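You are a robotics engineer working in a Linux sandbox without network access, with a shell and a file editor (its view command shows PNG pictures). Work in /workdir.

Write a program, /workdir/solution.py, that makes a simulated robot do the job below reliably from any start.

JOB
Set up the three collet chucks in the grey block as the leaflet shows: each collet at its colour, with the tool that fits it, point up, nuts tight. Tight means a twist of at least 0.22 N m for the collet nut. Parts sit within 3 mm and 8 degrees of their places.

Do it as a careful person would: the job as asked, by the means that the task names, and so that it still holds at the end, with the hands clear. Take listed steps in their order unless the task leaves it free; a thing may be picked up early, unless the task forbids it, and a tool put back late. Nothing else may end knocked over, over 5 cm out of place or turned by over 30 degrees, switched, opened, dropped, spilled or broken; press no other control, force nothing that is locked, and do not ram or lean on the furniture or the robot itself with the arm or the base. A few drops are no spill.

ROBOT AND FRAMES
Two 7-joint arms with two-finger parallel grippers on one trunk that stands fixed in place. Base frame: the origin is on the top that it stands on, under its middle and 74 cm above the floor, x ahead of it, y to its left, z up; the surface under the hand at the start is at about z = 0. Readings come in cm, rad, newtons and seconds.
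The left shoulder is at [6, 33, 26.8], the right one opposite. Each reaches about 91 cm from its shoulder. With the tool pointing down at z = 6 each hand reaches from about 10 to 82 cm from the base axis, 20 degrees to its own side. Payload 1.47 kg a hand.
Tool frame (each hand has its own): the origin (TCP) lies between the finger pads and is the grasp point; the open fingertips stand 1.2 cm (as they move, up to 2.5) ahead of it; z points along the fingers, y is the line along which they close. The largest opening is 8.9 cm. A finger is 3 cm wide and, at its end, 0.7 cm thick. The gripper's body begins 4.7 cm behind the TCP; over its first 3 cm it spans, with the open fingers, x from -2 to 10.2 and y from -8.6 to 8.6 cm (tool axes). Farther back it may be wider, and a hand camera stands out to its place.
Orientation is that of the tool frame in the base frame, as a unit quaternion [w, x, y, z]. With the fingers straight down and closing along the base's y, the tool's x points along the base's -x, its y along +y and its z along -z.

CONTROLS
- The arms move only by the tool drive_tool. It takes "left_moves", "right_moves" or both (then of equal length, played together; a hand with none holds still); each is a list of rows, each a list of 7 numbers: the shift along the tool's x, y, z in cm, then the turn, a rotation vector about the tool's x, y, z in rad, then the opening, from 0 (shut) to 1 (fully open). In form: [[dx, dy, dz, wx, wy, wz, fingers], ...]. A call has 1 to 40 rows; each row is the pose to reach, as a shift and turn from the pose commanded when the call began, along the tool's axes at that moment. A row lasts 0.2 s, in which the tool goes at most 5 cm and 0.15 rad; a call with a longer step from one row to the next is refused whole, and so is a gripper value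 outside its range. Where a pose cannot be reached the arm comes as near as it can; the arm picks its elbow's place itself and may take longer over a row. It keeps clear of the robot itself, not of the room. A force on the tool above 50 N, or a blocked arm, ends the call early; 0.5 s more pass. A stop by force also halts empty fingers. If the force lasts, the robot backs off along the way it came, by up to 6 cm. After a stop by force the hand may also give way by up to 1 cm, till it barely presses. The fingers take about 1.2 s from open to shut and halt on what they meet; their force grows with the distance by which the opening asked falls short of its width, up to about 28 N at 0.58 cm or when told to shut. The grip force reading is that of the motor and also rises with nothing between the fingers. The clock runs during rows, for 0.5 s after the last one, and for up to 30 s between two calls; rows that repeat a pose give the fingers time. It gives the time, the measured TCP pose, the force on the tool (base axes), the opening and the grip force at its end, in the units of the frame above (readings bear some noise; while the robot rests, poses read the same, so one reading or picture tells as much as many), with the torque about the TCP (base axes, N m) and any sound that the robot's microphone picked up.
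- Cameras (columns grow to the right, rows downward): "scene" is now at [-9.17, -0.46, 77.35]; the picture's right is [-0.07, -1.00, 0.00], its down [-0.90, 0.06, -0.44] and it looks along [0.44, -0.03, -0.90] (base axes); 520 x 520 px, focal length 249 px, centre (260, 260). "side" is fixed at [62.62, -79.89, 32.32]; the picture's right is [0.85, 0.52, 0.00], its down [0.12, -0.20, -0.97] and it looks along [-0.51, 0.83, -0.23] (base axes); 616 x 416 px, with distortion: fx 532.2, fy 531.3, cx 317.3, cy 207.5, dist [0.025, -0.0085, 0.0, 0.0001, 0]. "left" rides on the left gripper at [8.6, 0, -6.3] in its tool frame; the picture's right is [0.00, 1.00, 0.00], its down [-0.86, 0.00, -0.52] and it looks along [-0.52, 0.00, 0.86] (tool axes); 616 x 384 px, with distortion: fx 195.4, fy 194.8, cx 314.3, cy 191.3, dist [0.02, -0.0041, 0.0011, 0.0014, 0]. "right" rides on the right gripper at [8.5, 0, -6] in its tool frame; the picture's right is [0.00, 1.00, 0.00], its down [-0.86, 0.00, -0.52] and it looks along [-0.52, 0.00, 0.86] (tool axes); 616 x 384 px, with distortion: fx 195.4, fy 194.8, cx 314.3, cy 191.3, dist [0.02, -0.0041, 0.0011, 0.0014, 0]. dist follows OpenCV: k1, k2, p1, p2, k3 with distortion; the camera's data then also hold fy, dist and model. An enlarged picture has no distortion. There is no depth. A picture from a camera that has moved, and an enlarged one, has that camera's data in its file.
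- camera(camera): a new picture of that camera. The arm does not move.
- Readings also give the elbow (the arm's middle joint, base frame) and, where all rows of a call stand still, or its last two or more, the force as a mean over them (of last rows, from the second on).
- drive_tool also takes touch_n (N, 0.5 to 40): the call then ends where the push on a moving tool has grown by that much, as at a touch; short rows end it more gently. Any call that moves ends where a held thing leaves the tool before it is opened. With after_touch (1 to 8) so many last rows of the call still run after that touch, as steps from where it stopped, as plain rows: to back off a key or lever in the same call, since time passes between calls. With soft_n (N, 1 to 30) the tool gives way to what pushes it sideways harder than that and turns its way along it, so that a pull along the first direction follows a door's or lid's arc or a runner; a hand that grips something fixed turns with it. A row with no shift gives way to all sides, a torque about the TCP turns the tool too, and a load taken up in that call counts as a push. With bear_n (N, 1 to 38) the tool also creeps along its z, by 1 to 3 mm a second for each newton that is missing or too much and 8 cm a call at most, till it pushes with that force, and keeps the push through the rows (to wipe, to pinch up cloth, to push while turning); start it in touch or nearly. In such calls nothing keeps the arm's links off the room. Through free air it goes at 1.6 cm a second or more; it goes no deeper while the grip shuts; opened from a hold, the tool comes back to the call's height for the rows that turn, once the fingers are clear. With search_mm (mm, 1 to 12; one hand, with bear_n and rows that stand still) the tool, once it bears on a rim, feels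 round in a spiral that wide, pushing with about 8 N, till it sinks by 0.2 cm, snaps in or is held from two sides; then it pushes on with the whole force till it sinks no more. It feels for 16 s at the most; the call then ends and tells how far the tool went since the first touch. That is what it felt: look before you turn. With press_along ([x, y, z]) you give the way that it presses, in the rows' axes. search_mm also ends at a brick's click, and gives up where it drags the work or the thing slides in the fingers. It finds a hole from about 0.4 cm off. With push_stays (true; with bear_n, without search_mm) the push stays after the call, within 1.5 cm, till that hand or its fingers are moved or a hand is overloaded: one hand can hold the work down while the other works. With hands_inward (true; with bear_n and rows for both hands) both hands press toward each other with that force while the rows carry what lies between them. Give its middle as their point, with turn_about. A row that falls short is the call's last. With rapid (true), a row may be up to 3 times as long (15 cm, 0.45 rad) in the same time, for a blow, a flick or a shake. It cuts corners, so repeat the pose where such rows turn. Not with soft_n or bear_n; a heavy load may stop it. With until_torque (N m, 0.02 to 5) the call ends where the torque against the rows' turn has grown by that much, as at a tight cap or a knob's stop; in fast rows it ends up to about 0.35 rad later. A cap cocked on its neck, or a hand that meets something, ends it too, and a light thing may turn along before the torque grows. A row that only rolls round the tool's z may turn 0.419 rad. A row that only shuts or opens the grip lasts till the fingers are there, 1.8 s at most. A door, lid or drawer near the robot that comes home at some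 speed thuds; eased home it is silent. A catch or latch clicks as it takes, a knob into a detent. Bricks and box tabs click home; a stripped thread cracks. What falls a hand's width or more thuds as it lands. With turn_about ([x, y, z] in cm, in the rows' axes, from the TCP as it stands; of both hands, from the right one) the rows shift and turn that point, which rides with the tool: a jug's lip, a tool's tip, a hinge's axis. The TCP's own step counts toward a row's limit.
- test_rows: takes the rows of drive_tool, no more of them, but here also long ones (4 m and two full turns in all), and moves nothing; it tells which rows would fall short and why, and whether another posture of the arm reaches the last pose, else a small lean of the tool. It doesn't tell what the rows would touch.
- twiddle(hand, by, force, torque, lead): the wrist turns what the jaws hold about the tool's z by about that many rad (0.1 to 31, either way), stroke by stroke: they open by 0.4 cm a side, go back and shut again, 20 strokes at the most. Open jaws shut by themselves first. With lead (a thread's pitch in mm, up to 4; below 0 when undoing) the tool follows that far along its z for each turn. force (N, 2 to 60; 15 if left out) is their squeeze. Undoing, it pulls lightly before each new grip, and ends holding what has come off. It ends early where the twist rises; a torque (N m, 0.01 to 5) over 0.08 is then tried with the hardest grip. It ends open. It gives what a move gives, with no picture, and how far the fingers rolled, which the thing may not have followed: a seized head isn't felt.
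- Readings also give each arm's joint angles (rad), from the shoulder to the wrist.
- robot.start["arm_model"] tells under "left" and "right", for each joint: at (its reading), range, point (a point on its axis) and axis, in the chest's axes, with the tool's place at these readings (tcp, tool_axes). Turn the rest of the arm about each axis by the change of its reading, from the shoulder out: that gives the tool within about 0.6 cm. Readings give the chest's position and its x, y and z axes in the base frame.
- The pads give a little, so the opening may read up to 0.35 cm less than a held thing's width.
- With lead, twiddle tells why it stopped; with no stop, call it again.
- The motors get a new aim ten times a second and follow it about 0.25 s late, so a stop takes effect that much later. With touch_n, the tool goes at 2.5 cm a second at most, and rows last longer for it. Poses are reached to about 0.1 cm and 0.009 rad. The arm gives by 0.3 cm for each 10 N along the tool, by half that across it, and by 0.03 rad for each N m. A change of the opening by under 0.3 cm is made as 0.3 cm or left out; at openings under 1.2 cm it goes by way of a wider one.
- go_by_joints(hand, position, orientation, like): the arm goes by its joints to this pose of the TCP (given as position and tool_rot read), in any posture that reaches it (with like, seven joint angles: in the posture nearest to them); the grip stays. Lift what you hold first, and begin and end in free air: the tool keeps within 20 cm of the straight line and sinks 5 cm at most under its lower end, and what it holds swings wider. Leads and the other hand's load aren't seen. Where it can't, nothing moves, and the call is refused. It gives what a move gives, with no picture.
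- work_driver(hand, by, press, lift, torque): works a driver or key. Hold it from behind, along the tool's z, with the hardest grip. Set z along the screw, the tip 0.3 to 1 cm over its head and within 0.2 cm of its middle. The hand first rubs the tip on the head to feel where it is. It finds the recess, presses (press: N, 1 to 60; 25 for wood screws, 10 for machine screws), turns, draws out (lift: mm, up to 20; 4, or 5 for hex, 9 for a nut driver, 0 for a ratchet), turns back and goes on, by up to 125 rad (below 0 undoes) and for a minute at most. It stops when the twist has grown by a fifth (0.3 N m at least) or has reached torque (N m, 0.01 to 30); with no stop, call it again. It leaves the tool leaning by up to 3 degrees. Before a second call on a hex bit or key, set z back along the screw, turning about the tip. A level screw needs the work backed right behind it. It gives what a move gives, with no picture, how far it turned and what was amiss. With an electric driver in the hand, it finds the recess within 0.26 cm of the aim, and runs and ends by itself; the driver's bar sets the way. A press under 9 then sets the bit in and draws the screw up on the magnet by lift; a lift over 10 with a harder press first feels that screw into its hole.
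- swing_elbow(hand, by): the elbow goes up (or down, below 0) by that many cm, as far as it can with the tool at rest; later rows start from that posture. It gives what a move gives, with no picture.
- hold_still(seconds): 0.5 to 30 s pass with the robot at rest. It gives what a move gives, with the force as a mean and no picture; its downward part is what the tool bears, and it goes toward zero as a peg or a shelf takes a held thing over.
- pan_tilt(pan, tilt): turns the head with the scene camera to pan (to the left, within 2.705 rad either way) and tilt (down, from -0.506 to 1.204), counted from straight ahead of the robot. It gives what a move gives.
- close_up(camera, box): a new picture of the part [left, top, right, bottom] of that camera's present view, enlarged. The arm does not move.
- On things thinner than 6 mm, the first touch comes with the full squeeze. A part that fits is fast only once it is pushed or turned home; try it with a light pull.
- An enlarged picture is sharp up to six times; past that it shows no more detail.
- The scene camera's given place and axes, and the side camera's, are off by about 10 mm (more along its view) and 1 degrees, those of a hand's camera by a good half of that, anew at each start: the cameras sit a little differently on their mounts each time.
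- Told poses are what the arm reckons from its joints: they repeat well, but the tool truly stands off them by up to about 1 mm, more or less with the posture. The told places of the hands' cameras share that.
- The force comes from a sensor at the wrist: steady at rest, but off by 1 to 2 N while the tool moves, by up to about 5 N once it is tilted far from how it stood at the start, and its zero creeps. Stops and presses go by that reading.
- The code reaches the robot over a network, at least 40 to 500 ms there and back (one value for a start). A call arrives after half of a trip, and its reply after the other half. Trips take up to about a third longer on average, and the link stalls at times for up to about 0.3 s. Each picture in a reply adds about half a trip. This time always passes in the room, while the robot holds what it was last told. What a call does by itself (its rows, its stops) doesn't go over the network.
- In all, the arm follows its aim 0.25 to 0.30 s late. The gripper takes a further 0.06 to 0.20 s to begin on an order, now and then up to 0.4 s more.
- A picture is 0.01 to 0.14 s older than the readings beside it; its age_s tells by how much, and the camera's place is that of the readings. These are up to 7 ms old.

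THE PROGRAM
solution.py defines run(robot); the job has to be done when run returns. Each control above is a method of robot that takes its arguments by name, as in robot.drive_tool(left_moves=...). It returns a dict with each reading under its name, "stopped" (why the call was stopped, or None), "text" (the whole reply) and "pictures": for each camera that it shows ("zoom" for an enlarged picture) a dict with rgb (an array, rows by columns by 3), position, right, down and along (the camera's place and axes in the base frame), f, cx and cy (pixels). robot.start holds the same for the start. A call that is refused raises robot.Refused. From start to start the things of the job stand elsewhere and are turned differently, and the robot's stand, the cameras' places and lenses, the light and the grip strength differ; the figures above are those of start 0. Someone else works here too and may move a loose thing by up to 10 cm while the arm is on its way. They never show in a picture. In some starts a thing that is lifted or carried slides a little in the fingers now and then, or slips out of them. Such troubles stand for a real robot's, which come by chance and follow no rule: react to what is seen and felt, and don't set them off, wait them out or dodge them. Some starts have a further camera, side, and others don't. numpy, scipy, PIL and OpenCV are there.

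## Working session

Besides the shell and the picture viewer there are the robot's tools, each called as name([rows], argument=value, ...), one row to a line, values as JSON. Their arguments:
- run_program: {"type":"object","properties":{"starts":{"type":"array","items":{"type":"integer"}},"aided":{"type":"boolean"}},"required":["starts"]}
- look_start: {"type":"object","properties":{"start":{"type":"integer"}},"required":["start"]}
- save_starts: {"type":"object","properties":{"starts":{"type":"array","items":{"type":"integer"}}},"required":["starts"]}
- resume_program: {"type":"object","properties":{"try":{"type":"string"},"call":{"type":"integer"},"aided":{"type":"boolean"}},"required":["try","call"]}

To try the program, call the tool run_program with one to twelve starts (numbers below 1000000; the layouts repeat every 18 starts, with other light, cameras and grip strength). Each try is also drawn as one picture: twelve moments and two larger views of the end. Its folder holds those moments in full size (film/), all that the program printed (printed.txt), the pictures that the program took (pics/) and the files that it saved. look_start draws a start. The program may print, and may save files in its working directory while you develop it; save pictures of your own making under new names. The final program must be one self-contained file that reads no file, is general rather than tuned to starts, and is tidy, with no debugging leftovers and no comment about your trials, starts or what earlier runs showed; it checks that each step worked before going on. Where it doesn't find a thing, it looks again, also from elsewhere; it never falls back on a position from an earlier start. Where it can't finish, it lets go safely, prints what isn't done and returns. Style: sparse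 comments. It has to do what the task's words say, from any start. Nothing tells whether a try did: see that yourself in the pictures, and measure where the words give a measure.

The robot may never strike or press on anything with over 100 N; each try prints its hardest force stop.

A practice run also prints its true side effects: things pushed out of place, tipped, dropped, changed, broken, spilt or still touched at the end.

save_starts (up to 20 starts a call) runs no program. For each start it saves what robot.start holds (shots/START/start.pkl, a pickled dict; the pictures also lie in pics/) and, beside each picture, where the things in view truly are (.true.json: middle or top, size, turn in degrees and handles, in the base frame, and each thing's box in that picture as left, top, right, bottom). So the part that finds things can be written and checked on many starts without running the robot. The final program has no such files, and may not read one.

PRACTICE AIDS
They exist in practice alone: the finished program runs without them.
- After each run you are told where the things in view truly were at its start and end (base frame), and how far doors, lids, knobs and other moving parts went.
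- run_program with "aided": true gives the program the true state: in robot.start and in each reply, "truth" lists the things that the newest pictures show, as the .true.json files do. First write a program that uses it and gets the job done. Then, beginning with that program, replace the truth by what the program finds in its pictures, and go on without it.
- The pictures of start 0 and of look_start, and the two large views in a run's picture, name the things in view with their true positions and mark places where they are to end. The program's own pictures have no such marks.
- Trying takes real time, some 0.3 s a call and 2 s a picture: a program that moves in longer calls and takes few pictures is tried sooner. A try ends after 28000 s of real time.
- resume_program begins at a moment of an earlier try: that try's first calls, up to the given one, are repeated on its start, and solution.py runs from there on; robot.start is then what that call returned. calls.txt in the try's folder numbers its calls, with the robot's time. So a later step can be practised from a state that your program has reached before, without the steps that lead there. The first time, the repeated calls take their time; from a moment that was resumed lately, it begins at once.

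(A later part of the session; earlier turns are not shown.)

```bash
cd /workdir; cat src/d_see.py src/e_shapes.py src/f_fit.py
```

```text
# ---------------------------------------------------------------- pictures

TABLE, HOLE, DARK, SLATE, STEEL, BRIGHT, RED, BLUE, YELLOW, GOLD, WOOD, PAPER, UNKNOWN = range(13)
SHADES = np.array([(1, 1, 1), (.1, .1, .1), (.3, .27, .32), (.5, .55, .7), (1.05, 1, 1.05), (1.8, 1.6, 1.7),
                   (1.7, .5, .5), (.5, .7, 1.6), (1.9, 1.4, .3), (1.2, .7, .1), (1.4, 1, .65), (1.6, 1.5, 1.4), (1, 1, 1)])
COLOURED = (RED, BLUE, YELLOW, GOLD, WOOD)


def ramp(x, zero, one):
    return np.clip((x - zero) / (one - zero), 0, 1)


def hues(tones):
    """Lightness, redness and blueness on a log scale."""
    r, g, b = np.moveaxis(np.log(tones + 0.06) - np.log(1.06), -1, 0).astype(np.float32)
    return (r + g + b) / 3, r - g, b - g


def likeness(tones):
    """For each material, how much each pixel (given relative to the table's colour) looks like it."""
    light, a, b = hues(tones)
    chroma = np.hypot(a, b)
    grey, black = ramp(chroma, 0.28, 0.18), ramp(light, -0.7, -1.05)
    table = ramp(chroma, 0.075, 0.04) * (1 - black) * ramp(light, 0.55, 0.35)
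    bluish = ramp(b, 0.035, 0.07) * grey
    dark = np.maximum(black * grey, bluish * ramp(light, -0.05, -0.3) * ramp(a, -0.04, 0))
    warm = ramp(-b, 0.1, 0.2) * ramp(a, 0.03, 0.1) * ramp(a + b, 0.45, 0.25)
    golden = ramp(-b - a, 0.15, 0.35)
    wood = warm * (1 - golden) * ramp(a, 0.1, 0.17)
    return np.array([
        table, ramp(light, -0.4, -0.8), dark,
        np.maximum(black * grey, bluish * ramp(light, 0.3, 0.1) * ramp(a, 0.06, 0.02)),
        np.maximum(grey * (1 - 0.3 * table - 0.6 * dark), 0.4 * wood), grey * (0.4 + 0.6 * ramp(light, 0, 0.35)),
        ramp(a + b, 0.2, 0.45) * ramp(a, 0.2, 0.35), ramp(b, 0.24, 0.36), warm * golden, warm * golden,
        np.maximum(wood, 0.4 * black),
        np.maximum(0.45, ramp(a - b, 0.03, 0.06) * ramp(chroma, 0.2, 0.14) * ramp(light, -0.6, -0.3)) * (1 - table),
        1 + 0 * table], np.float32)


def fill(image, uv, value):
    cv2.fillConvexPoly(image, np.round(np.clip(uv, -2e4, 2e4) * 16).astype(np.int32), int(value), shift=4)


def picture_pose(picture):
    axes = np.transpose([picture["right"], picture["down"], picture["along"]])
    return pose(picture["position"], Rotation.from_matrix(axes).as_matrix())


class Lens:
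    """A pinhole camera at pose T (x to the right, y down, z along the view)."""

    def __init__(self, T, f, centre, size):
        self.T, self.f, self.centre, self.size = T, f, np.array(centre, float), np.array(size)

    def pixels(self, seen):
        return self.centre + self.f * seen[..., :2] / np.maximum(seen[..., 2:], 0.5)

    def project(self, points):
        return self.pixels(apply(inverse(self.T), points))

    def at_height(self, uv, z):
        uv = (np.asarray(uv, float) - self.centre) / self.f
        rays = np.concatenate([uv, np.ones_like(uv[..., :1])], -1) @ self.T[:3, :3].T
        return self.T[:3, 3] + rays * (z - self.T[2, 3]) / np.minimum(rays[..., 2:], -0.02)

    def scale(self, point):
        """Pixels for each cm at that point."""
        return self.f / max(0.5, apply(inverse(self.T), point)[2])

    def inside(self, uv, border=0):
        return ((uv >= border) & (uv <= self.size - 1 - border)).all(-1)

    def grid(self):
        return np.stack(np.meshgrid(*map(np.arange, self.size)), -1)


class View(Lens):
    """An undistorted picture whose colours are taken relative to the table's."""

    def __init__(self, picture, camera, tool, width, robot_solids):
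        self.rgb = np.asarray(picture["rgb"], np.float32)
        super().__init__(tool @ camera.mount, picture["f"], (picture["cx"] - 0.5, picture["cy"] - 0.5), self.rgb.shape[1::-1])
        self.camera, self.tool, self.width = camera, tool, width
        balls = gripper_balls(width)[:-4]
        self.blocked = self.covered([Solid(s.T, s.half, 1.25 * s.slack) for s in robot_solids]
                                    + [Solid.ball(apply(tool, b[:3]), b[3] + 0.25) for b in balls])
        smooth = cv2.GaussianBlur(self.rgb, (0, 0), 0.9)
        floor = self.at_height(self.grid(), 0)
        self.on_table = (np.abs(floor[..., 0] - 33) < 41) & (np.abs(floor[..., 1]) < 73)
        if camera.tint is None:
            camera.tint = commonest_colour(smooth[(np.abs(floor[..., 0] - 25) < 25) & (np.abs(floor[..., 1]) < 55)])
        light, a, b = hues(smooth / camera.tint)
        bare = self.on_table & (np.hypot(a, b) < 0.03) & (np.abs(light) < 0.6)
        tint = np.median(smooth[bare], 0) if bare.mean() > 0.1 else camera.tint
        self.tones = (self.rgb / tint).astype(np.float32)
        self.likeness = likeness(smooth / tint)

    def covered(self, solids):
        image, back = np.zeros(self.size[::-1], np.uint8), inverse(self.T)
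        for solid in solids:
            seen = apply(back, solid.corners())
            seen = seen[seen[:, 2] > np.maximum(0.5, 0.05 * norm(seen, axis=1))]
            if len(seen) > 2:
                fill(image, cv2.convexHull(self.pixels(seen).astype(np.float32))[:, 0], 1)
        return image > 0

    def linkage(self):
        """The pixels that the links behind the fingers may cover."""
        tip, pad = tip_reach(self.width), self.width / 2
        return self.covered([Solid(self.tool @ pose((0, side * (pad + 2.2), tip - 5.9)), (1.9, 1.9, 2.3)) for side in (-1, 1)])

    def error_at(self, point):
        """How well this picture tells the place of a thing there."""
        ray = point - self.T[:3, 3]
        return 0.008 * max(0, norm(ray) - 10) * norm(ray) / max(1, abs(ray[2])) + 0.6 / self.scale(point) + (not self.camera.calibrated)


def commonest_colour(pixels):
    pixels = pixels[pixels.min(1) > 45]
    _, a, b = hues(pixels / 130)
    counts, *bounds = np.histogram2d(a, b, 80, [(-0.4, 0.4)] * 2)
    i, j = np.unravel_index(cv2.GaussianBlur(counts, (0, 0), 1).argmax(), counts.shape)
    return np.median(pixels[np.hypot(a - bounds[0][i] - 0.005, b - bounds[1][j] - 0.005) < 0.025], 0)


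class Camera:
    """A hand's camera; mount is its pose in the tool frame."""

    def __init__(self, hand):
        self.hand, self.full = hand, hand.robot.start["pictures"][hand.name]
        self.mount = inverse(hand.T) @ picture_pose(self.full)
        self.tint, self.calibrated = None, False

    def take(self, points):
        """A picture, enlarged so that it just holds the points."""
        hand, full = self.hand, self.full
        size = np.array(full["rgb"].shape[1::-1])
        uv = np.clip(Lens(hand.T @ self.mount, full["f"], (full["cx"], full["cy"]), size).project(points), 0, size)
        half = size * np.clip(((np.ptp(uv, axis=0) + 14) / size).max() / 2, 1 / 12, 1 / 2)
        centre = np.clip((uv.min(0) + uv.max(0)) / 2, half, size - half)
        box = [int(round(v)) for v in (*(centre - half), *(centre + half))]
        picture = hand.robot.close_up(camera=hand.name, box=box)["pictures"]["zoom"]
        return View(picture, self, hand.T, hand.width, hand.arm() + hand.other.body() + hand.pole)

    def calibrate(self, table_point):
        self.take(around(table_point, 22))
        views = []
        for width in (1.5, 5, OPENING):
            self.hand.set_gap(width)
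            self.hand.rest()
            views.append(self.take(apply(self.hand.T, 1.2 * fingers_shape(width).corners + SPHERE[::4, None] * 0.6).reshape(-1, 3)))
            views[-1].width = width
        mount, support = mount_from_fingers(views, self.mount)
        if support > 0.7:
            self.mount, self.calibrated = mount, True


# ---------------------------------------------------------------- what the things look like

def circle(z, radius, y=0.0):
    angles = np.linspace(0, 2 * np.pi, 48, endpoint=False)
    return np.stack([radius * np.cos(angles), y + radius * np.sin(angles), z + 0 * angles], 1)


def lathe(material, *profile):
    return material, np.vstack([circle(z, radius) for z, radius in profile]), None


def disc(material, z, radius, side=1, y=0.0):
    return material, circle(z, radius, y), side * Z


def box(material, xs, ys, zs, normal=None):
    return material, np.array(list(itertools.product(xs, ys, zs)), float), normal


class Shape:
    """Convex pieces (material, corners, normal if flat) stacked along z, with the foot at the origin.

    key is the material to search for. bulk lists (pose, half sizes) of the solids that fill the shape."""

    def __init__(self, name, key, pieces, bulk=None, count=1):
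        self.name, self.key, self.pieces, self.count = name, key, pieces, count
        self.corners = np.vstack([piece[1] for piece in pieces])
        low, high = self.corners.min(0), self.corners.max(0)
        self.middle, self.length, self.radius = (low + high) / 2, high[2], high[1]
        self.span = norm(self.corners - self.middle, axis=1).max()
        self.levels = np.array([piece[1][:, 2].mean() for piece in pieces]).round(3)
        self.keyed = np.vstack([corners for material, corners, _ in pieces if material == key])
        self.anchor, self.round = self.keyed.mean(0), bulk is None
        self.bulk = bulk or [(pose((0, 0, (a + b) / 2)), (radius, (b - a) / 2)) for a, b, radius in
                             {(c[:, 2].min(), c[:, 2].max(), norm(c[:, :2], axis=1).max().round(2))
                              for _, c, normal in pieces if normal is None and len(c) > 8}]

    def outlines(self, lens, seen):
        """Material, pixels and corners of each piece's outline, back to front; seen is the pose before the lens."""
        eye = inverse(seen)[:3, 3]
        for k in np.argsort(-np.abs(self.levels - eye[2]), kind="stable"):
            material, corners, normal = self.pieces[k]
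            if normal is None or normal @ unit(eye - corners[0]) > 0.05:
                points = apply(seen, corners)
                if points[:, 2].max() > 1:
                    uv = np.clip(lens.pixels(points), -2e4, 2e4)
                    hull = cv2.convexHull(uv.astype(np.float32), returnPoints=False)[:, 0]
                    yield material, uv[hull], corners[hull]

    def paint(self, image, lens, T, value=None):
        for material, uv, _ in self.outlines(lens, inverse(lens.T) @ T):
            fill(image, uv, material if value is None else value)
        return image

    def above(self, level):
        """The pieces, cut off below that level."""
        return [(material, np.column_stack([corners[:, :2], np.maximum(corners[:, 2], level)]), normal)
                for material, corners, normal in self.pieces if corners[:, 2].max() > level + 0.1]

    def balls(self):
        """Rows of x, y, z, radius that cover a round shape."""
        return np.array([(0, 0, T[2, 3] + z, radius + 0.2) for T, (radius, half) in self.bulk
                         for z in np.linspace(-half, half, 2 * int(np.ceil(half / radius)) + 1)[1::2]])

    def settled(self, T, floor=0.0):
        return shifted(T, Z * (floor - apply(T, self.corners)[:, 2].min()))


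BLOCK_TOP, SOCKETS = 5.36, (7.5, 0, -7.5)
CARRIER_PITCH, RACK_PITCH = 6.8, 4.8


def block_shape():
    pieces = [box(SLATE, (-3.82, 3.82), (-13.9, 13.9), (0, 0.4)), box(SLATE, (-3.82, 3.82), (-11.78, 11.78), (0, BLOCK_TOP))]
    for colour, y in zip((RED, BLUE, YELLOW), SOCKETS):
        label = (y - 2.23, y + 2.23)
        pieces += [box(colour, (-3.61, -2.645), label, [BLOCK_TOP], Z), box(colour, [-3.82], label, (3.65, 4.95), -X)]
        pieces += [box(BRIGHT, (-0.67, 0.67), (y + side * 1.77, y + side * 2.72), [BLOCK_TOP + 0.82], Z) for side in (-1, 1)]
    return Shape("grey block", BLUE, pieces, [(pose((0, 0, 0.3)), (3.82, 13.9, 0.3)), (pose((0, 0, 2.7)), (3.82, 11.8, 2.7)),
                                              (pose((0, 0, 5.6)), (0.7, 10.3, 0.6))])


def chuck_shape():
    wing = np.linspace(-1, 1, 21) * np.arccos(0.805 / 2.3)
    flange = [(DARK, np.array([(2.3 * np.sin(a), side * 2.3 * np.cos(a), z) for a in wing for z in (4.8, 6.7)]), None)
              for side in (-1, 1)] + [box(DARK, (-1.63, 1.63), (-0.9, 0.9), (4.8, 6.7))]
    return Shape("chuck", DARK, [lathe(STEEL, (0, 0.89), (4.8, 1.59)), *flange, lathe(STEEL, (6.7, 1.53), (8.3, 1.53)),
                                 lathe(STEEL, (8.3, 1.39), (9.45, 1.36), (9.6, 1.26))], count=3)


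def collet_shape(name, colour, bore):
    return Shape(name, colour, [lathe(STEEL, (0, 0.87), (0.7, 1), (2.45, 1)), lathe(colour, (2.45, 1), (3.27, 1)),
                                lathe(STEEL, (3.27, 0.98), (3.4, 0.88)), disc(colour, 3.4, 0.86),
                                disc(STEEL, 3.4, bore + 0.17), disc(HOLE, 3.4, bore + 0.06)])


def tool_shape(name, material, radius, tip):
    return Shape(name, material, [lathe(material, (0, radius), (8.4, radius), (8.8, tip))])


def wooden_shape(name, half, pitch, hole):
    x, y, z = half
    return Shape(name, WOOD, [box(WOOD, (-x, x), (-y, y), (0.25, 2 * z))]
                 + [disc(HOLE, 2 * z, hole, y=k * pitch) for k in (-1, 0, 1) if hole], [(pose((0, 0, z)), half)])


def fingers_shape(width):
    tip, pad = tip_reach(width) - 0.228, 0.497 * width
    layers = (1.383, 0, 0.22, 3.48, -0.105), (1.638, 0.22, 0.687, 3.5, 0), (0.836, 0.687, 1.38, 3.5, 0.89)
    return Shape("fingers", DARK, [box(DARK, (-x, x), (side * (pad + inner), side * (pad + outer)), (tip - back, tip - front))
                                   for side in (-1, 1) for x, inner, outer, back, front in layers], bulk=[None])


BLOCK, CHUCK = block_shape(), chuck_shape()
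CARRIER = wooden_shape("chuck carrier", (2.9, 10, 2.7), CARRIER_PITCH, 1.62)
RACK = wooden_shape("drill block", (2, 7, 1.5), RACK_PITCH, 0)
LEAFLET = Shape("leaflet", PAPER, [(PAPER, np.array([(x, y, z) for x, z in ((-9.65, 0), (4.3, 26.4)) for y in (-21, 21)]), None)],
                [(pose((-0.9, 0, 12.3), rot(Y * 0.486)), (2, 21, 15)), (pose((4, 0, 8)), (6, 21, 8))])
NUT = Shape("nut", DARK, [lathe(DARK, (0, 1.88), (1.8, 1.87), (2.05, 1.74)), disc(HOLE, 2.05, 0.74), disc(HOLE, 0, 1.4, -1)],
            count=3)
COLLETS = [collet_shape("red collet", RED, 0.42), collet_shape("blue collet", BLUE, 0.52),
           collet_shape("yellow collet", YELLOW, 0.62)]
TOOLS = [tool_shape("gold drill", GOLD, 0.4, 0.05), tool_shape("silver reamer", STEEL, 0.5, 0.38),
         tool_shape("black tap", DARK, 0.6, 0.35)]


# ---------------------------------------------------------------- fitting shapes to pictures

def lookup(image, uv):
    uv = np.clip(np.round(uv), 0, np.array(image.shape[1::-1]) - 1).astype(int)
    return image[uv[..., 1], uv[..., 0]]


def nudge(p):
    return pose(p[:3], rot(p[3:6]))


class Edges:
    """Points on a shape's outlines, and where the picture shows an edge within reach (cm) of each."""

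    def __init__(self, view, shape, seen, reach, behind=None, hidden=None):
        self.view = view
        scale = view.f / max(3.0, apply(seen, shape.middle)[2])
        self.points, self.normals, inner, outer = self.sample(view, shape, seen, behind)
        at = view.pixels(apply(seen, self.points))
        keep = view.inside(at, 4) & (inner != outer)
        if hidden is not None:
            keep &= ~lookup(hidden, at)
        self.points, self.normals, at, inner, outer = (a[keep] for a in (self.points, self.normals, at, inner, outer))
        self.expected, self.scale, self.inner, self.outer = len(at), scale, inner, outer
        self.found, self.weights = at, np.zeros(len(at))
        if len(at):
            self.search(at, inner, outer, max(2.0, reach * scale))

    @staticmethod
    def sample(view, shape, seen, behind):
        drawn = list(shape.outlines(view, seen))
        order = np.zeros(view.size[::-1], np.uint8)
        for k, (_, uv, _) in enumerate(drawn):
            fill(order, uv, k + 1)
        materials = np.array([TABLE] + [piece[0] for piece in drawn])
        parts = []
        for k, (material, uv, corners) in enumerate(drawn):
            sides = np.roll(uv, -1, 0) - uv
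            lengths = np.maximum(norm(sides, axis=1), 1e-6)
            ends = np.cumsum(lengths)
            along = np.arange(1.5, ends[-1], max(3, ends[-1] / 300))
            side = np.searchsorted(ends, along)
            share = 1 - (ends[side] - along) / lengths[side]
            points = corners[side] + share[:, None] * (np.roll(corners, -1, 0) - corners)[side]
            normals = unit(sides[side, ::-1] * (1, -1))
            at = view.pixels(apply(seen, points))
            beyond = lookup(order, at + 2 * normals)
            outer = materials[beyond]
            if behind is not None:
                outer = np.where(beyond == 0, lookup(behind, at + 2 * normals), outer)
            keep = (lookup(order, at - 1.5 * normals) == k + 1) & (beyond <= k)
            parts.append((points[keep], normals[keep], np.full(keep.sum(), material), outer[keep]))
        return (np.concatenate(column) for column in zip(*parts))

    def search(self, at, inner, outer, reach):
        offsets = np.arange(-reach - 4, reach + 4.01, 0.5)
        along = self.normals[:, ::-1] * (1, -1)
        profile = 0
        for aside in (-1.2, 0, 1.2):
            uv = (at[:, None] + offsets[:, None] * self.normals[:, None] + aside * along[:, None]).astype(np.float32)
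            profile = profile + cv2.remap(self.view.tones, uv[..., 0], uv[..., 1], cv2.INTER_LINEAR,
                                          borderMode=cv2.BORDER_REPLICATE) / 3
        contrast = SHADES[inner] - SHADES[outer]
        coloured = np.isin(inner, COLOURED) | np.isin(outer, COLOURED)
        contrast = unit(contrast - 0.8 * coloured[:, None] * contrast.mean(1, keepdims=True))
        drop = -2 * gaussian_filter1d(np.einsum("ntc,nc->nt", profile, contrast), 2, axis=1, order=1)
        vague = (inner == STEEL) & (outer != DARK) & ~coloured | (outer == UNKNOWN)
        drop = np.where(vague[:, None], np.abs(drop), drop)
        peaks = (drop >= np.roll(drop, 1, 1)) & (drop > np.roll(drop, -1, 1)) & (np.abs(offsets) <= reach)
        merit = np.where(peaks, np.minimum(drop, 0.12 + 0.3 * drop), 0) * np.exp(-0.7 * (offsets / reach) ** 2)
        best, rows = np.clip(merit.argmax(1), 1, len(offsets) - 2), np.arange(len(at))
        a, b, c = (drop[rows, best + k] for k in (-1, 0, 1))
        off = offsets[best] + 0.25 * np.clip((a - c) / np.minimum(a - 2 * b + c, -1e-6), -2, 2)
        self.found = at + off[:, None] * self.normals
        self.weights = np.where(merit.max(1) > 0.012, np.clip(b / 0.06, 0, 1), 0)

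    def misses(self, seen):
        return ((self.view.pixels(apply(seen, self.points)) - self.found) * self.normals).sum(1)

    def support(self, seen):
        """The share of the outline that lies on edges of the picture."""
        on = np.abs(self.misses(seen)) < 0.8 + 0.03 * self.scale
        return (on * np.minimum(1, 2 * self.weights)).sum() / max(self.expected, 20)


def adjust(all_edges, place, spread, p, tolerances):
    """The parameters p (expected within spread of zero) for which place(p, view) puts the outlines on their edges."""
    def misses(q):
        return np.concatenate([edges.misses(place(q, edges.view)) for edges in all_edges])

    spread = np.asarray(spread, float)
    sure = np.concatenate([edges.weights * min(1, 40 / (edges.expected + 1)) for edges in all_edges])
    for tolerance in tolerances:
        r = misses(p)
        J = np.transpose([(misses(p + 1e-3 * spread * axis) - r) / 1e-3 if s else 0 * r
                          for s, axis in zip(spread, np.eye(len(p)))])
        relative, step = p / np.maximum(spread, 1e-9), 0 * p
        for _ in range(4):
            weighted = J.T * sure / (1 + ((r + J @ step) / tolerance) ** 2) / 0.5 ** 2
            step = -np.linalg.solve(weighted @ J + np.eye(len(p)), weighted @ r + relative)
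        p = p + step * spread
    return p


def fit(views, shape, place, spread, reach, masks=lambda view: ()):
    """Fits the parameters of place(p, view), the shape's pose before each camera. Gives them and the edges."""
    p = np.zeros(len(spread))
    for near in (reach, 0.7 * reach, 0.45 * reach, 0.25 * reach + 0.03, 0.1 * reach + 0.05, 0.08):
        all_edges = [Edges(view, shape, place(p, view), near, *masks(view)) for view in views]
        tolerance = max(0.6, 0.3 * near * all_edges[0].scale)
        p = adjust(all_edges, place, spread, p, (2 * tolerance, tolerance))
    return p, all_edges


def fit_pose(view, shape, starts, frame, spread, reach, masks, enough=2.0):
    """The best fit from any of the starts, and its support.

    spread tells how far the shape may shift along and turn about the frame's axes, and spin about its own."""
    best = 0.0, starts[0]
    for start in starts:
        def moved(p):
            return frame @ nudge(p) @ inverse(frame) @ start @ pose(turn=rot(Z * p[6]))

        p, (edges,) = fit([view], shape, lambda p, _: inverse(view.T) @ moved(p), spread, reach, lambda _: masks)
        support = edges.support(inverse(view.T) @ moved(p))
        if support > best[0] + 0.02:
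            best = support, moved(p)
        if support > enough:
            break
    return best[::-1]


def mount_from_fingers(views, mount):
    """The camera's true pose in the tool frame, from pictures of its own fingers, and how well they bear it out."""
    def outline(view, mount, reach):
        view.T = view.tool @ mount
        return Edges(view, fingers_shape(view.width), inverse(mount), reach, None, view.linkage())

    aside = np.arange(-1.35, 1.4, 0.15)
    shifts, score = np.array(list(itertools.product(aside, aside, np.arange(-3.25, 3.3, 0.25)))), 0
    for view in views:
        edges = outline(view, mount, 0)
        light = cv2.GaussianBlur(np.minimum(view.tones.mean(2), 0.9), (0, 0), 0.05 * edges.scale)
        uv = view.pixels(apply(inverse(mount), edges.points[::4]) - shifts[:, None])
        out = 0.1 * edges.scale * edges.normals[::4]
        score = score + ((lookup(light, uv + out) - lookup(light, uv - out)) * view.inside(uv)).mean(1)
    mount, p = mount @ pose(shifts[score.argmax()]), np.zeros(6)
    for reach in (0.2, 0.14, 0.1, 0.07, 0.06):
        all_edges = [outline(view, mount @ nudge(p), reach) for view in views]
        tolerance = max(0.5, 0.3 * reach * all_edges[0].scale)
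        p = adjust(all_edges, lambda p, _: inverse(mount @ nudge(p)), [1] * 3 + [0.012] * 3, p, (2 * tolerance, tolerance))
    return mount @ nudge(p), np.mean([edges.support(inverse(mount @ nudge(p))) for edges in all_edges])


class Evidence:
    """What each pixel tells for each material, beyond what the known things (the backdrop) account for."""

    def __init__(self, view, backdrop):
        self.view, self.open = view, (backdrop == TABLE).astype(np.float32)
        self.gains = view.likeness - np.take_along_axis(view.likeness, backdrop[None], 0)
        self.gains = np.where(backdrop == TABLE, self.gains, np.maximum(self.gains, 0))
        self.gains[TABLE] = (view.likeness[TABLE] - 1) * self.open
        self.seen = (backdrop != UNKNOWN).astype(np.float32)

    def spots(self, shape, count, least):
        """Pixels that show most of the shape's key material."""
        size = 0.6 if shape is BLOCK else np.clip(np.ptp(shape.keyed, axis=0)[:2].min() / 3, 0.3, 4)
        height = min(shape.anchor[2], 2.5 if shape.round else 20)
        view, found = self.view, []
        blur = np.clip(size * view.scale(view.at_height(view.size / 2, height)), 1.5, 40)
        small = cv2.resize(np.maximum(self.gains[shape.key], 0), None, fx=1.5 / blur, fy=1.5 / blur, interpolation=cv2.INTER_AREA)
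        small = cv2.GaussianBlur(small, (0, 0), 1.5)
        for _ in range(count):
            v, u = np.unravel_index(small.argmax(), small.shape)
            if small[v, u] < least:
                break
            found.append((np.array([u, v]) + 0.5) * blur / 1.5 - 0.5)
            cv2.circle(small, (int(u), int(v)), 5, 0, -1)
        return found

    def match(self, shape, poses, reach):
        """The best of the poses, each shifted level by up to reach: its gain (cm2), its share of a full match, itself."""
        view, middle = self.view, np.mean([apply(T, shape.middle) for T in poses], 0)
        eye, scale = view.T[:3, 3], 28 / shape.span
        spread = max(norm(apply(T, shape.middle) - middle) for T in poses)
        half, slide = int(36 + spread * scale), int(np.ceil(reach * scale))
        aimed = pose(eye, rot(swing(view.T[:3, 2], unit(middle - eye))) @ view.T[:3, :3])
        lens = Lens(aimed, scale * norm(middle - eye), (half, half), (2 * half + 1,) * 2)
        side = 2 * (half + slide) + 1
        fine = (np.stack(np.meshgrid(*[np.arange(2 * side)] * 2, indexing="xy"), -1) - side + 0.5) / 2 / lens.f
        uv = view.project(apply(aimed, 10 * np.dstack([fine, np.ones(fine.shape[:2])]))).astype(np.float32)

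        def warped(image):
            return cv2.resize(cv2.remap(image, uv, None, cv2.INTER_LINEAR), (side, side), interpolation=cv2.INTER_AREA)

        gains = {m: warped(self.gains[m]) for m in {TABLE} | {piece[0] for piece in shape.pieces}}
        worth = {TABLE: 0.5, STEEL: 0.6, HOLE: 0.7, **dict.fromkeys((RED, BLUE, YELLOW), 2.0)}
        best = None
        for T in poses:
            stencil = shape.paint(np.zeros(lens.size, np.uint8), lens, T)
            masks = {m: stencil == m for m in gains}
            masks[TABLE] = masks[TABLE] & (cv2.dilate(stencil, np.ones((9, 9))) > 0)
            score = sum(worth.get(m, 1) * cv2.matchTemplate(gains[m], mask.astype(np.float32), cv2.TM_CCORR)
                        for m, mask in masks.items() if mask.any())
            if best is None or score.max() > best[0]:
                best = score.max(), np.unravel_index(score.argmax(), score.shape), T, masks
        gain, (v, u), T, masks = best
        window = np.s_[v:v + 2 * half + 1, u:u + 2 * half + 1]
        due = sum(worth.get(m, 1) * (0.4 if m == STEEL else 1) * mask for m, mask in masks.items() if m != TABLE)
        shown = (due * warped(self.open)[window]).sum() / due.sum()
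        centre = apply(T, shape.middle)
        moved = lens.at_height(lens.project(centre) + (u - slide, v - slide), centre[2])
        seen, bare = ((due * warped(image)[window]).sum() / due.sum() for image in (self.seen, self.gains[TABLE] + self.open))
        return Match(shape, shifted(T, moved - centre), gain / scale ** 2, gain / due.sum() / max(shown, 0.5),
                     seen, bare, -gains[TABLE][window][masks[TABLE]].mean())


Match = namedtuple("Match", "shape T gain share seen bare clutter")
```

```bash
cd /workdir; cat src/g_world.py; cat dev.py only_survey.py ed.py
```

```text
# ---------------------------------------------------------------- keeping track of the things

class Thing:
    """A shape at pose T, known to about error cm. It rests on the table unless it has a holder."""

    def __init__(self, shape, T, error=0.1, holder=None):
        self.shape, self.T, self.error, self.holder = shape, T, error, holder

    middle = property(lambda self: apply(self.T, self.shape.middle))
    axis = property(lambda self: self.T[:3, 2])
    upright = property(lambda self: self.T[2, 2] > 0.9)

    def solids(self, doubt=1.0):
        return [Solid(self.T @ T, half, min(self.error, doubt)) for T, half in self.shape.bulk]


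def stances(shape, view, spot):
    """Groups of poses in which a shape can rest on the table with its key material at that pixel, and their odds."""
    def placed(turn):
        T = shape.settled(pose(turn=turn)) if shape.round else pose(turn=turn)
        anchor = apply(T, shape.anchor)
        return shifted(T, view.at_height(spot, anchor[2]) - anchor)

    if not shape.round:
        yaws = range(0, 180, 6) if shape.key == WOOD else range(-40, 41, 5)
        return [(1, [placed(rot(Z * rad(yaw))) for yaw in yaws])]
    lean = rot(Y * rad(80 if shape is CHUCK else 90))
    groups = [(0.95 if shape is CHUCK else 0.8, [placed(rot(Z * rad(yaw)) @ lean) for yaw in range(0, 360, 15)])]
    if shape not in TOOLS:
        groups.append((1, [placed(rot(Z * rad(yaw))) for yaw in range(0, 180, 15 if shape is CHUCK else 180)]))
    return groups + ([(0.8, [placed(rot(X * np.pi))])] if shape is NUT or shape in COLLETS else [])


class World:
    def __init__(self):
        self.things, self.confirmed, self.in_rack = [], [], list(TOOLS)
        self.due = {shape: shape.count for shape in [BLOCK, LEAFLET, CARRIER, RACK, CHUCK, NUT] + COLLETS + TOOLS}

    def every(self, shape):
        return [thing for thing in self.things if thing.shape is shape]

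    def missing(self, shape):
        return len(self.every(shape)) < self.due[shape]

    def nearest(self, shape, point):
        return min(self.every(shape), key=lambda thing: norm(thing.middle - point), default=None)

    def solids(self, *left_out):
        return [solid for thing in self.things if thing not in left_out for solid in thing.solids()]

    def backdrop(self, view, *left_out):
        """The material that each pixel should show without those things."""
        image = np.where(view.on_table, TABLE, UNKNOWN).astype(np.uint8)
        things = [thing for thing in self.things if thing not in left_out]
        for thing in sorted(things, key=lambda t: (t.shape.round, -norm(t.middle - view.T[:3, 3]))):
            if thing.shape in (BLOCK, LEAFLET):
                rim = thing.shape.paint(np.zeros_like(image), view, thing.T, 1)
                image[cv2.dilate(rim, np.ones((7, 7))) > 0] = UNKNOWN if thing.shape is LEAFLET else SLATE
            if thing.shape is not LEAFLET:
                thing.shape.paint(image, view, thing.T)
        image[view.blocked] = UNKNOWN
        return image

    def masks(self, view, thing):
        """What lies behind the thing in this picture, and what hides it."""
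        hidden = view.blocked.astype(np.uint8)
        eye = view.T[:3, 3]
        for other in self.things:
            if other is not thing and other.shape.round and norm(other.middle - eye) < norm(thing.middle - eye):
                other.shape.paint(hidden, view, other.T, 1)
        return self.backdrop(view, thing), cv2.dilate(hidden, np.ones((5, 5))) > 0

    def floor_under(self, shape, T):
        """The height that a thing standing there rests on."""
        for carrier in self.every(CARRIER) if shape is CHUCK and T[2, 2] > 0.9 else []:
            if (np.abs(apply(inverse(carrier.T), T[:3, 3])[:2]) < (2.5, 9.5)).all():
                return 0.6
        return 0.5 if shape in TOOLS and T[2, 2] > 0.9 else 0.0

    def refine(self, thing, views, reach):
        """Fits a resting thing's pose to the pictures' edges. Gives the share of its outline that they bear out."""
        shape, start, middle = thing.shape, thing.T, thing.middle
        lying = abs(start[2, 2]) < 0.9
        floor = start[2, 3] if thing.holder else self.floor_under(shape, start)
        across = unit(np.cross(Z, thing.axis))

        def moved(p):
            T = shifted(turned(turned(start, thing.axis * p[4], middle), Z * p[2] + across * p[3], middle), (p[0], p[1], 0))
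            return shape.settled(T, floor) if shape.round else T

        masks = {view: self.masks(view, thing) for view in views}
        spread = (1, 1, 0.2 * (lying or shape is CHUCK or not shape.round), *[0.15 * (lying and shape is CHUCK)] * 2)
        p, edges = fit(views, shape, lambda p, view: inverse(view.T) @ moved(p), spread, reach, masks.get)
        thing.T = moved(p)
        return np.mean([e.support(inverse(e.view.T) @ thing.T) for e in edges])

    def register(self, view):
        """Makes a picture and the grey block agree; the less certain one gives way more."""
        for block in self.every(BLOCK):
            known, error = block.T, view.error_at(block.middle)
            if view.inside(view.project(block.middle)) and self.refine(block, [view], 0.3 + error + block.error) > 0.5:
                weight = block.error ** 2 / (block.error ** 2 + error ** 2)
                known = turned(shifted(known, weight * (block.T - known)[:3, 3]), weight * swing(known[:3, 0], block.T[:3, 0]), block.middle)
                block.error = min(block.error, max(0.8 * error, np.sqrt(weight) * error))
                view.T = shifted(view.T, (known - block.T)[:3, 3])
            block.T = known

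    def observe(self, view):
        """Brings what is known up to date with a picture. Things seen better than before are found afresh."""
        self.register(view)
        self.confirmed, earlier = [], []
        for thing in [t for t in self.things if not t.holder and t.shape is not BLOCK]:
            if not view.inside(view.project(thing.middle), -view.scale(thing.middle) * thing.shape.span / 2):
                continue
            error = view.error_at(thing.middle)
            match = Evidence(view, self.backdrop(view, thing)).match(thing.shape, [thing.T], 0.3 + error + thing.error)
            if match.seen > (0.45 if thing.shape is LEAFLET else 0.85):
                if match.share < 0.15 and match.bare > 0.5:
                    self.things.remove(thing)
                elif match.share < 0.3 or error < 0.8 * thing.error or norm(match.T - thing.T) > 0.5 + error + thing.error:
                    self.things.remove(thing)
                    earlier.append(thing)
                else:
                    self.confirmed.append(thing)
        for shapes in ([BLOCK], [LEAFLET], [CARRIER, RACK], [NUT, CHUCK, TOOLS[2]], *([s] for s in COLLETS + TOOLS[:2])):
            self.discover(view, shapes)
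            for thing in [t for t in earlier if t.shape in shapes]:
                if self.missing(thing.shape) and all(norm(t.middle - thing.middle) > thing.shape.radius
                                                     for t in self.things if t.shape in shapes):
                    self.things.append(thing)
            if RACK in shapes:
                self.stock_rack(view)

    def stock_rack(self, view):
        """Puts the tools that have not been taken yet in the drill block's holes."""
        rack = next((thing for thing in self.confirmed if thing.shape is RACK), None)
        if not rack or not self.in_rack:
            return
        holes = [rack.T @ pose((0, k * RACK_PITCH, 0.5)) for k in (-1, 0, 1)]
        earlier = [thing for thing in self.things if thing.shape in self.in_rack]
        self.things = [thing for thing in self.things if thing not in earlier]
        evidence = Evidence(view, self.backdrop(view))
        gains = [[evidence.match(shape, [T], 0.2).gain + 0.3 * any(t.shape is shape and norm(t.T[:3, 3] - T[:3, 3]) < 2 for t in earlier)
                  for T in holes] for shape in self.in_rack]
        order = max(itertools.permutations(range(3), len(gains)), key=lambda o: sum(g[k] for g, k in zip(gains, o)))
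        self.things += [Thing(shape, holes[k], rack.error, rack) for shape, k in zip(self.in_rack, order)]

    def discover(self, view, shapes):
        """Adds the things of these shapes (with one key material) that the picture shows and that were not expected."""
        missing = [s for s in shapes if self.missing(s) and s not in self.in_rack]
        shapes = [s for s in shapes if s in missing or self.due[s] and s not in TOOLS + [BLOCK, LEAFLET]]
        if not shapes:
            return
        evidence = Evidence(view, self.backdrop(view))
        for spot in evidence.spots(shapes[0], 4 + 3 * len(shapes), 0.07 if missing else 0.3):
            thing = self.explain(view, evidence, shapes, spot)
            if thing:
                if not self.missing(thing.shape):
                    stale = [t for t in self.every(thing.shape) if t not in self.confirmed and not t.holder]
                    if not stale or thing.support < 0.7:
                        continue
                    self.things.remove(min(stale, key=lambda t: norm(t.middle - thing.middle)))
                self.things.append(thing)
                self.confirmed.append(thing)
                evidence = Evidence(view, self.backdrop(view))

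    def explain(self, view, evidence, shapes, spot):
        """The thing that best accounts for what the picture shows at that spot, if any does."""
        matches = []
        for shape in shapes:
            for odds, poses in stances(shape, view, spot):
                match = evidence.match(shape, poses, 0.3 * shape.span + 0.4 * np.ptp(shape.keyed, axis=0).max())
                if match.share > 0.1:
                    T = shape.settled(match.T, self.floor_under(shape, match.T)) if shape.round else match.T
                    match = evidence.match(shape, [T], 0.15 * shape.span)
                    if match.share > 0.25 and match.seen > (0.25 if shape is LEAFLET else 0.75):
                        matches.append((odds, match))
        best, top = None, max([odds * match.gain for odds, match in matches], default=0)
        for odds, match in matches:
            if odds * match.gain < 0.65 * top:
                continue
            shape = match.shape
            thing = Thing(shape, match.T, view.error_at(apply(match.T, shape.middle)) + 0.5 * (1 - match.seen))
            thing.support = self.refine(thing, [view], 0.12 * shape.span)
            thing.merit = odds * match.gain * thing.support
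            inside = apply(thing.T, shape.middle + np.outer((-0.3, 0, 0.3), Z * shape.length))
            others = [t for t in self.things if (t in self.confirmed or t.holder or t.shape in (BLOCK, LEAFLET))
                      and not (t.shape is CARRIER and shape is CHUCK and thing.upright)]
            if (thing.support > (0.45 if shape.round else 0.57) and thing.support + min(match.share, 0.8) - match.clutter > 0.8
                    and clearance(inside, 0, [s for t in others for s in t.solids(0)]) > 0
                    and (best is None or thing.merit > best.merit)):
                best = thing
        return best


# ======== development harness
import pickle, time, sys, os, traceback
np.set_printoptions(precision=2,suppress=True,linewidth=170)
SHAPES={s.name:s for s in [BLOCK,LEAFLET,CARRIER,RACK,CHUCK,NUT]+COLLETS+TOOLS}
class Dev: truth=None; calls=0; pics=0; job=None; t0=time.time(); robot=None
def say(*a):
    with open('say.txt','a') as f: _print(f'[{Dev.calls} p{Dev.pics-1} {time.time()-Dev.t0:.0f}s]',*a,file=f)
_print=print
def print(*a): say('!!',*a); _print(*a)
def dump(**e):
    with open('log.pkl','ab') as f: pickle.dump(e,f)
class Counted:
    def __init__(s,r): s.r=r; s.start=r.start; s.Refused=r.Refused
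    def __getattr__(s,n):
        f=getattr(s.r,n)
        def g(**a):
            Dev.calls+=1
            try: r=f(**a)
            except s.Refused as e: say('REFUSED',n,{k:v for k,v in a.items() if 'moves' not in k and k!='like'},e); raise
            if n=='test_rows' and 'every row is in reach' not in r['text']: say('TEST',r['text'][:260].replace('\n',' '))
            if r.get('stopped') and 'as much as was asked' not in r['stopped']: say('STOPPED',n,r['stopped'][:200])
            if n=='twiddle': say('twiddle',r[a['hand']+'_position'],r[a['hand']+'_joint angles'][6],r['text'].split('head pan')[-1][20:].replace('\n',' '))
            if r.get('truth'): Dev.truth=r['truth']
            snd=[l for l in r.get('text','').split('\n') if 'sound' in l or 'heard' in l]
            if snd: say(snd)
            return r
        return g
def shp(s): return s.name if s.name in SHAPES and SHAPES[s.name] is s else (s.name,s.key,s.pieces)
_take=Camera.take
def take(self,points):
    v=_take(self,points); h=self.hand; v.n=Dev.pics; Dev.pics+=1
    dump(tag=f'{sys._getframe(1).f_code.co_name} {h.name}',png=cv2.imencode('.png',v.rgb.astype('u1'))[1],f=v.f,centre=v.centre,T=v.T,tool=v.tool,width=v.width,n=v.n,tint=self.tint,
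         robot=[(s.T,s.half,s.slack) for s in h.arm()+h.other.body()+h.pole],state=state(Dev.job),calls=Dev.calls,truth=Dev.truth)
    return v
Camera.take=take
def wrapf(owner,name,report):
    f=getattr(owner,name) if owner else globals()[name]
    def g(*a,**k):
        r=f(*a,**k); report(r,*a,**k); return r
    setattr(owner,name,g) if owner else globals().__setitem__(name,g)
def fitrep(r,view,shape,starts,frame,*a,**k):
    T,s=r; D=inverse(frame)@T@inverse(starts[0])@frame
    say(' fit',shape.name,'sup %.2f'%s,'foot',T[:3,3],'d',(T[:3,3]-starts[0][:3,3])@frame[:3,:3],'deg',np.degrees(rotvec(D[:3,:3])).round(1)); dump(drawn=view.n,things=[(shp(shape),T)])
wrapf(None,'fit_pose',fitrep)
def obsrep(r,w,view,*a,**k):
    say('observe eye',view.T[:3,3].round(),'missing',[s.name for s in w.due if w.missing(s)]); dump(drawn=view.n,things=[(shp(t.shape),t.T) for t in w.things])
wrapf(World,'observe',obsrep)
def refrep(r,w,thing,views,reach):
    if sys._getframe(2).f_code.co_name!='explain': say(' refine',thing.shape.name,'sup %.2f'%r,thing.T[:3,3],'spin %.1f'%np.degrees(bearing(thing.T[:,0]))); dump(drawn=views[0].n,things=[(shp(thing.shape),thing.T)])
wrapf(World,'refine',refrep)
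wrapf(None,'mount_from_fingers',lambda r,*a:say('mount',r[0][:3,3],'%.2f'%r[1]))
def gorep(r,h,routes,*a,**k):
    c=sys._getframe(2).f_code.co_name
    if c!='park' or not r: say('go',c,h.name,'FAILED' if not r else f'{r.poses[-1][:3,3].round(1)} yaw {np.degrees(bearing(-r.poses[-1][:3,0])):.0f} pitch {np.degrees(np.arcsin(r.poses[-1][2,0])):.0f} cost {r.cost:.1f}')
wrapf(Hand,'go',gorep)
def feelrep(r,j,*a,**k):
    if not r or j.held: say(' feel',r,'tcp',j.hand.T[:3,3],'foot',j.held and j.held.T[:3,3],'F',j.hand.force,'w',j.hand.width)
wrapf(Job,'feel',feelrep)
import io
def state(job):
    class P(pickle.Pickler):
        def persistent_id(s,o):
            if isinstance(o,Hand): return 'hand',o.name
            if isinstance(o,Shape) and SHAPES.get(o.name) is o: return 'shape',o.name
            if isinstance(o,type) and o.__name__ in('Thing','Shape','World','Socket','Part'): return 'class',o.__name__
        def reducer_override(s,o):
            if type(o) is Part: return Part,tuple(o)
            if type(o) in(Thing,Shape,World,Socket): return object.__new__,(type(o),),o.__dict__
            return NotImplemented
    b=io.BytesIO(); P(b).dump((job.__dict__,{h.name:(h.aim,h.opening,h.load,h.camera.mount,h.camera.tint,h.camera.calibrated) for h in job.hands})); return b.getvalue()
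def restore(job,data):
    H={h.name:h for h in job.hands}
    class U(pickle.Unpickler):
        def persistent_load(s,p): return H[p[1]] if p[0]=='hand' else SHAPES[p[1]] if p[0]=='shape' else globals()[p[1]]
    d,hs=U(io.BytesIO(data)).load(); job.__dict__.update(d)
    for n,h in H.items(): h.aim,h.opening,h.load,h.camera.mount,h.camera.tint,h.camera.calibrated=hs[n]
def checkpoint(name):
    f=getattr(Job,name)
    def g(job,socket,*a,**k):
        say('=====',name,socket.name,socket.filled); dump(checkpoint=Dev.calls,state=state(job)); return f(job,socket,*a,**k)
    setattr(Job,name,g)
checkpoint('fill'); checkpoint('tighten')
_init=Job.__init__
def init(job,robot):
    Dev.job=job; _init(job,robot)
    if RESUME:
        with open(RESUME[0],'rb') as f:
            while (e:=pickle.load(f)).get('checkpoint')!=RESUME[1]: pass
        restore(job,e['state']); Dev.calls=RESUME[1]
Job.__init__=init
RESUME=None
_run=run
def run(robot):
    for n in('left','right'):
        if n not in robot.start['pictures']: robot.start['pictures'][n]=robot.camera(camera=n)['pictures'][n]
    _run(Counted(robot)); say('end')

class Done(Exception): pass
def _stop(job,socket):
    dump(checkpoint=Dev.calls,state=state(job),readings={k:v for k,v in job.hand.shared.items() if k not in('pictures','text')}); raise Done
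Job.fill=_stop
_run2=run
def run(robot):
    try: _run2(robot)
    except Done: pass
def sub(f,a,b,n=1):
    f=f if '/' in f or f.endswith('.py') else [x for x in __import__('glob').glob('/workdir/src/*.py') if x.split('/')[-1].startswith(f)][0]
    s=open(f).read(); assert s.count(a)>=1,(f,a); assert n==0 or s.count(a)==n,(f,a,s.count(a)); open(f,'w').write(s.replace(a,b))
def cut(f,a,b,new):
    f=f if '/' in f or f.endswith('.py') else [x for x in __import__('glob').glob('/workdir/src/*.py') if x.split('/')[-1].startswith(f)][0]
    s=open(f).read(); i=s.index(a); j=s.index(b,i+1) if b else len(s); open(f,'w').write(s[:i]+new+s[j:])
```

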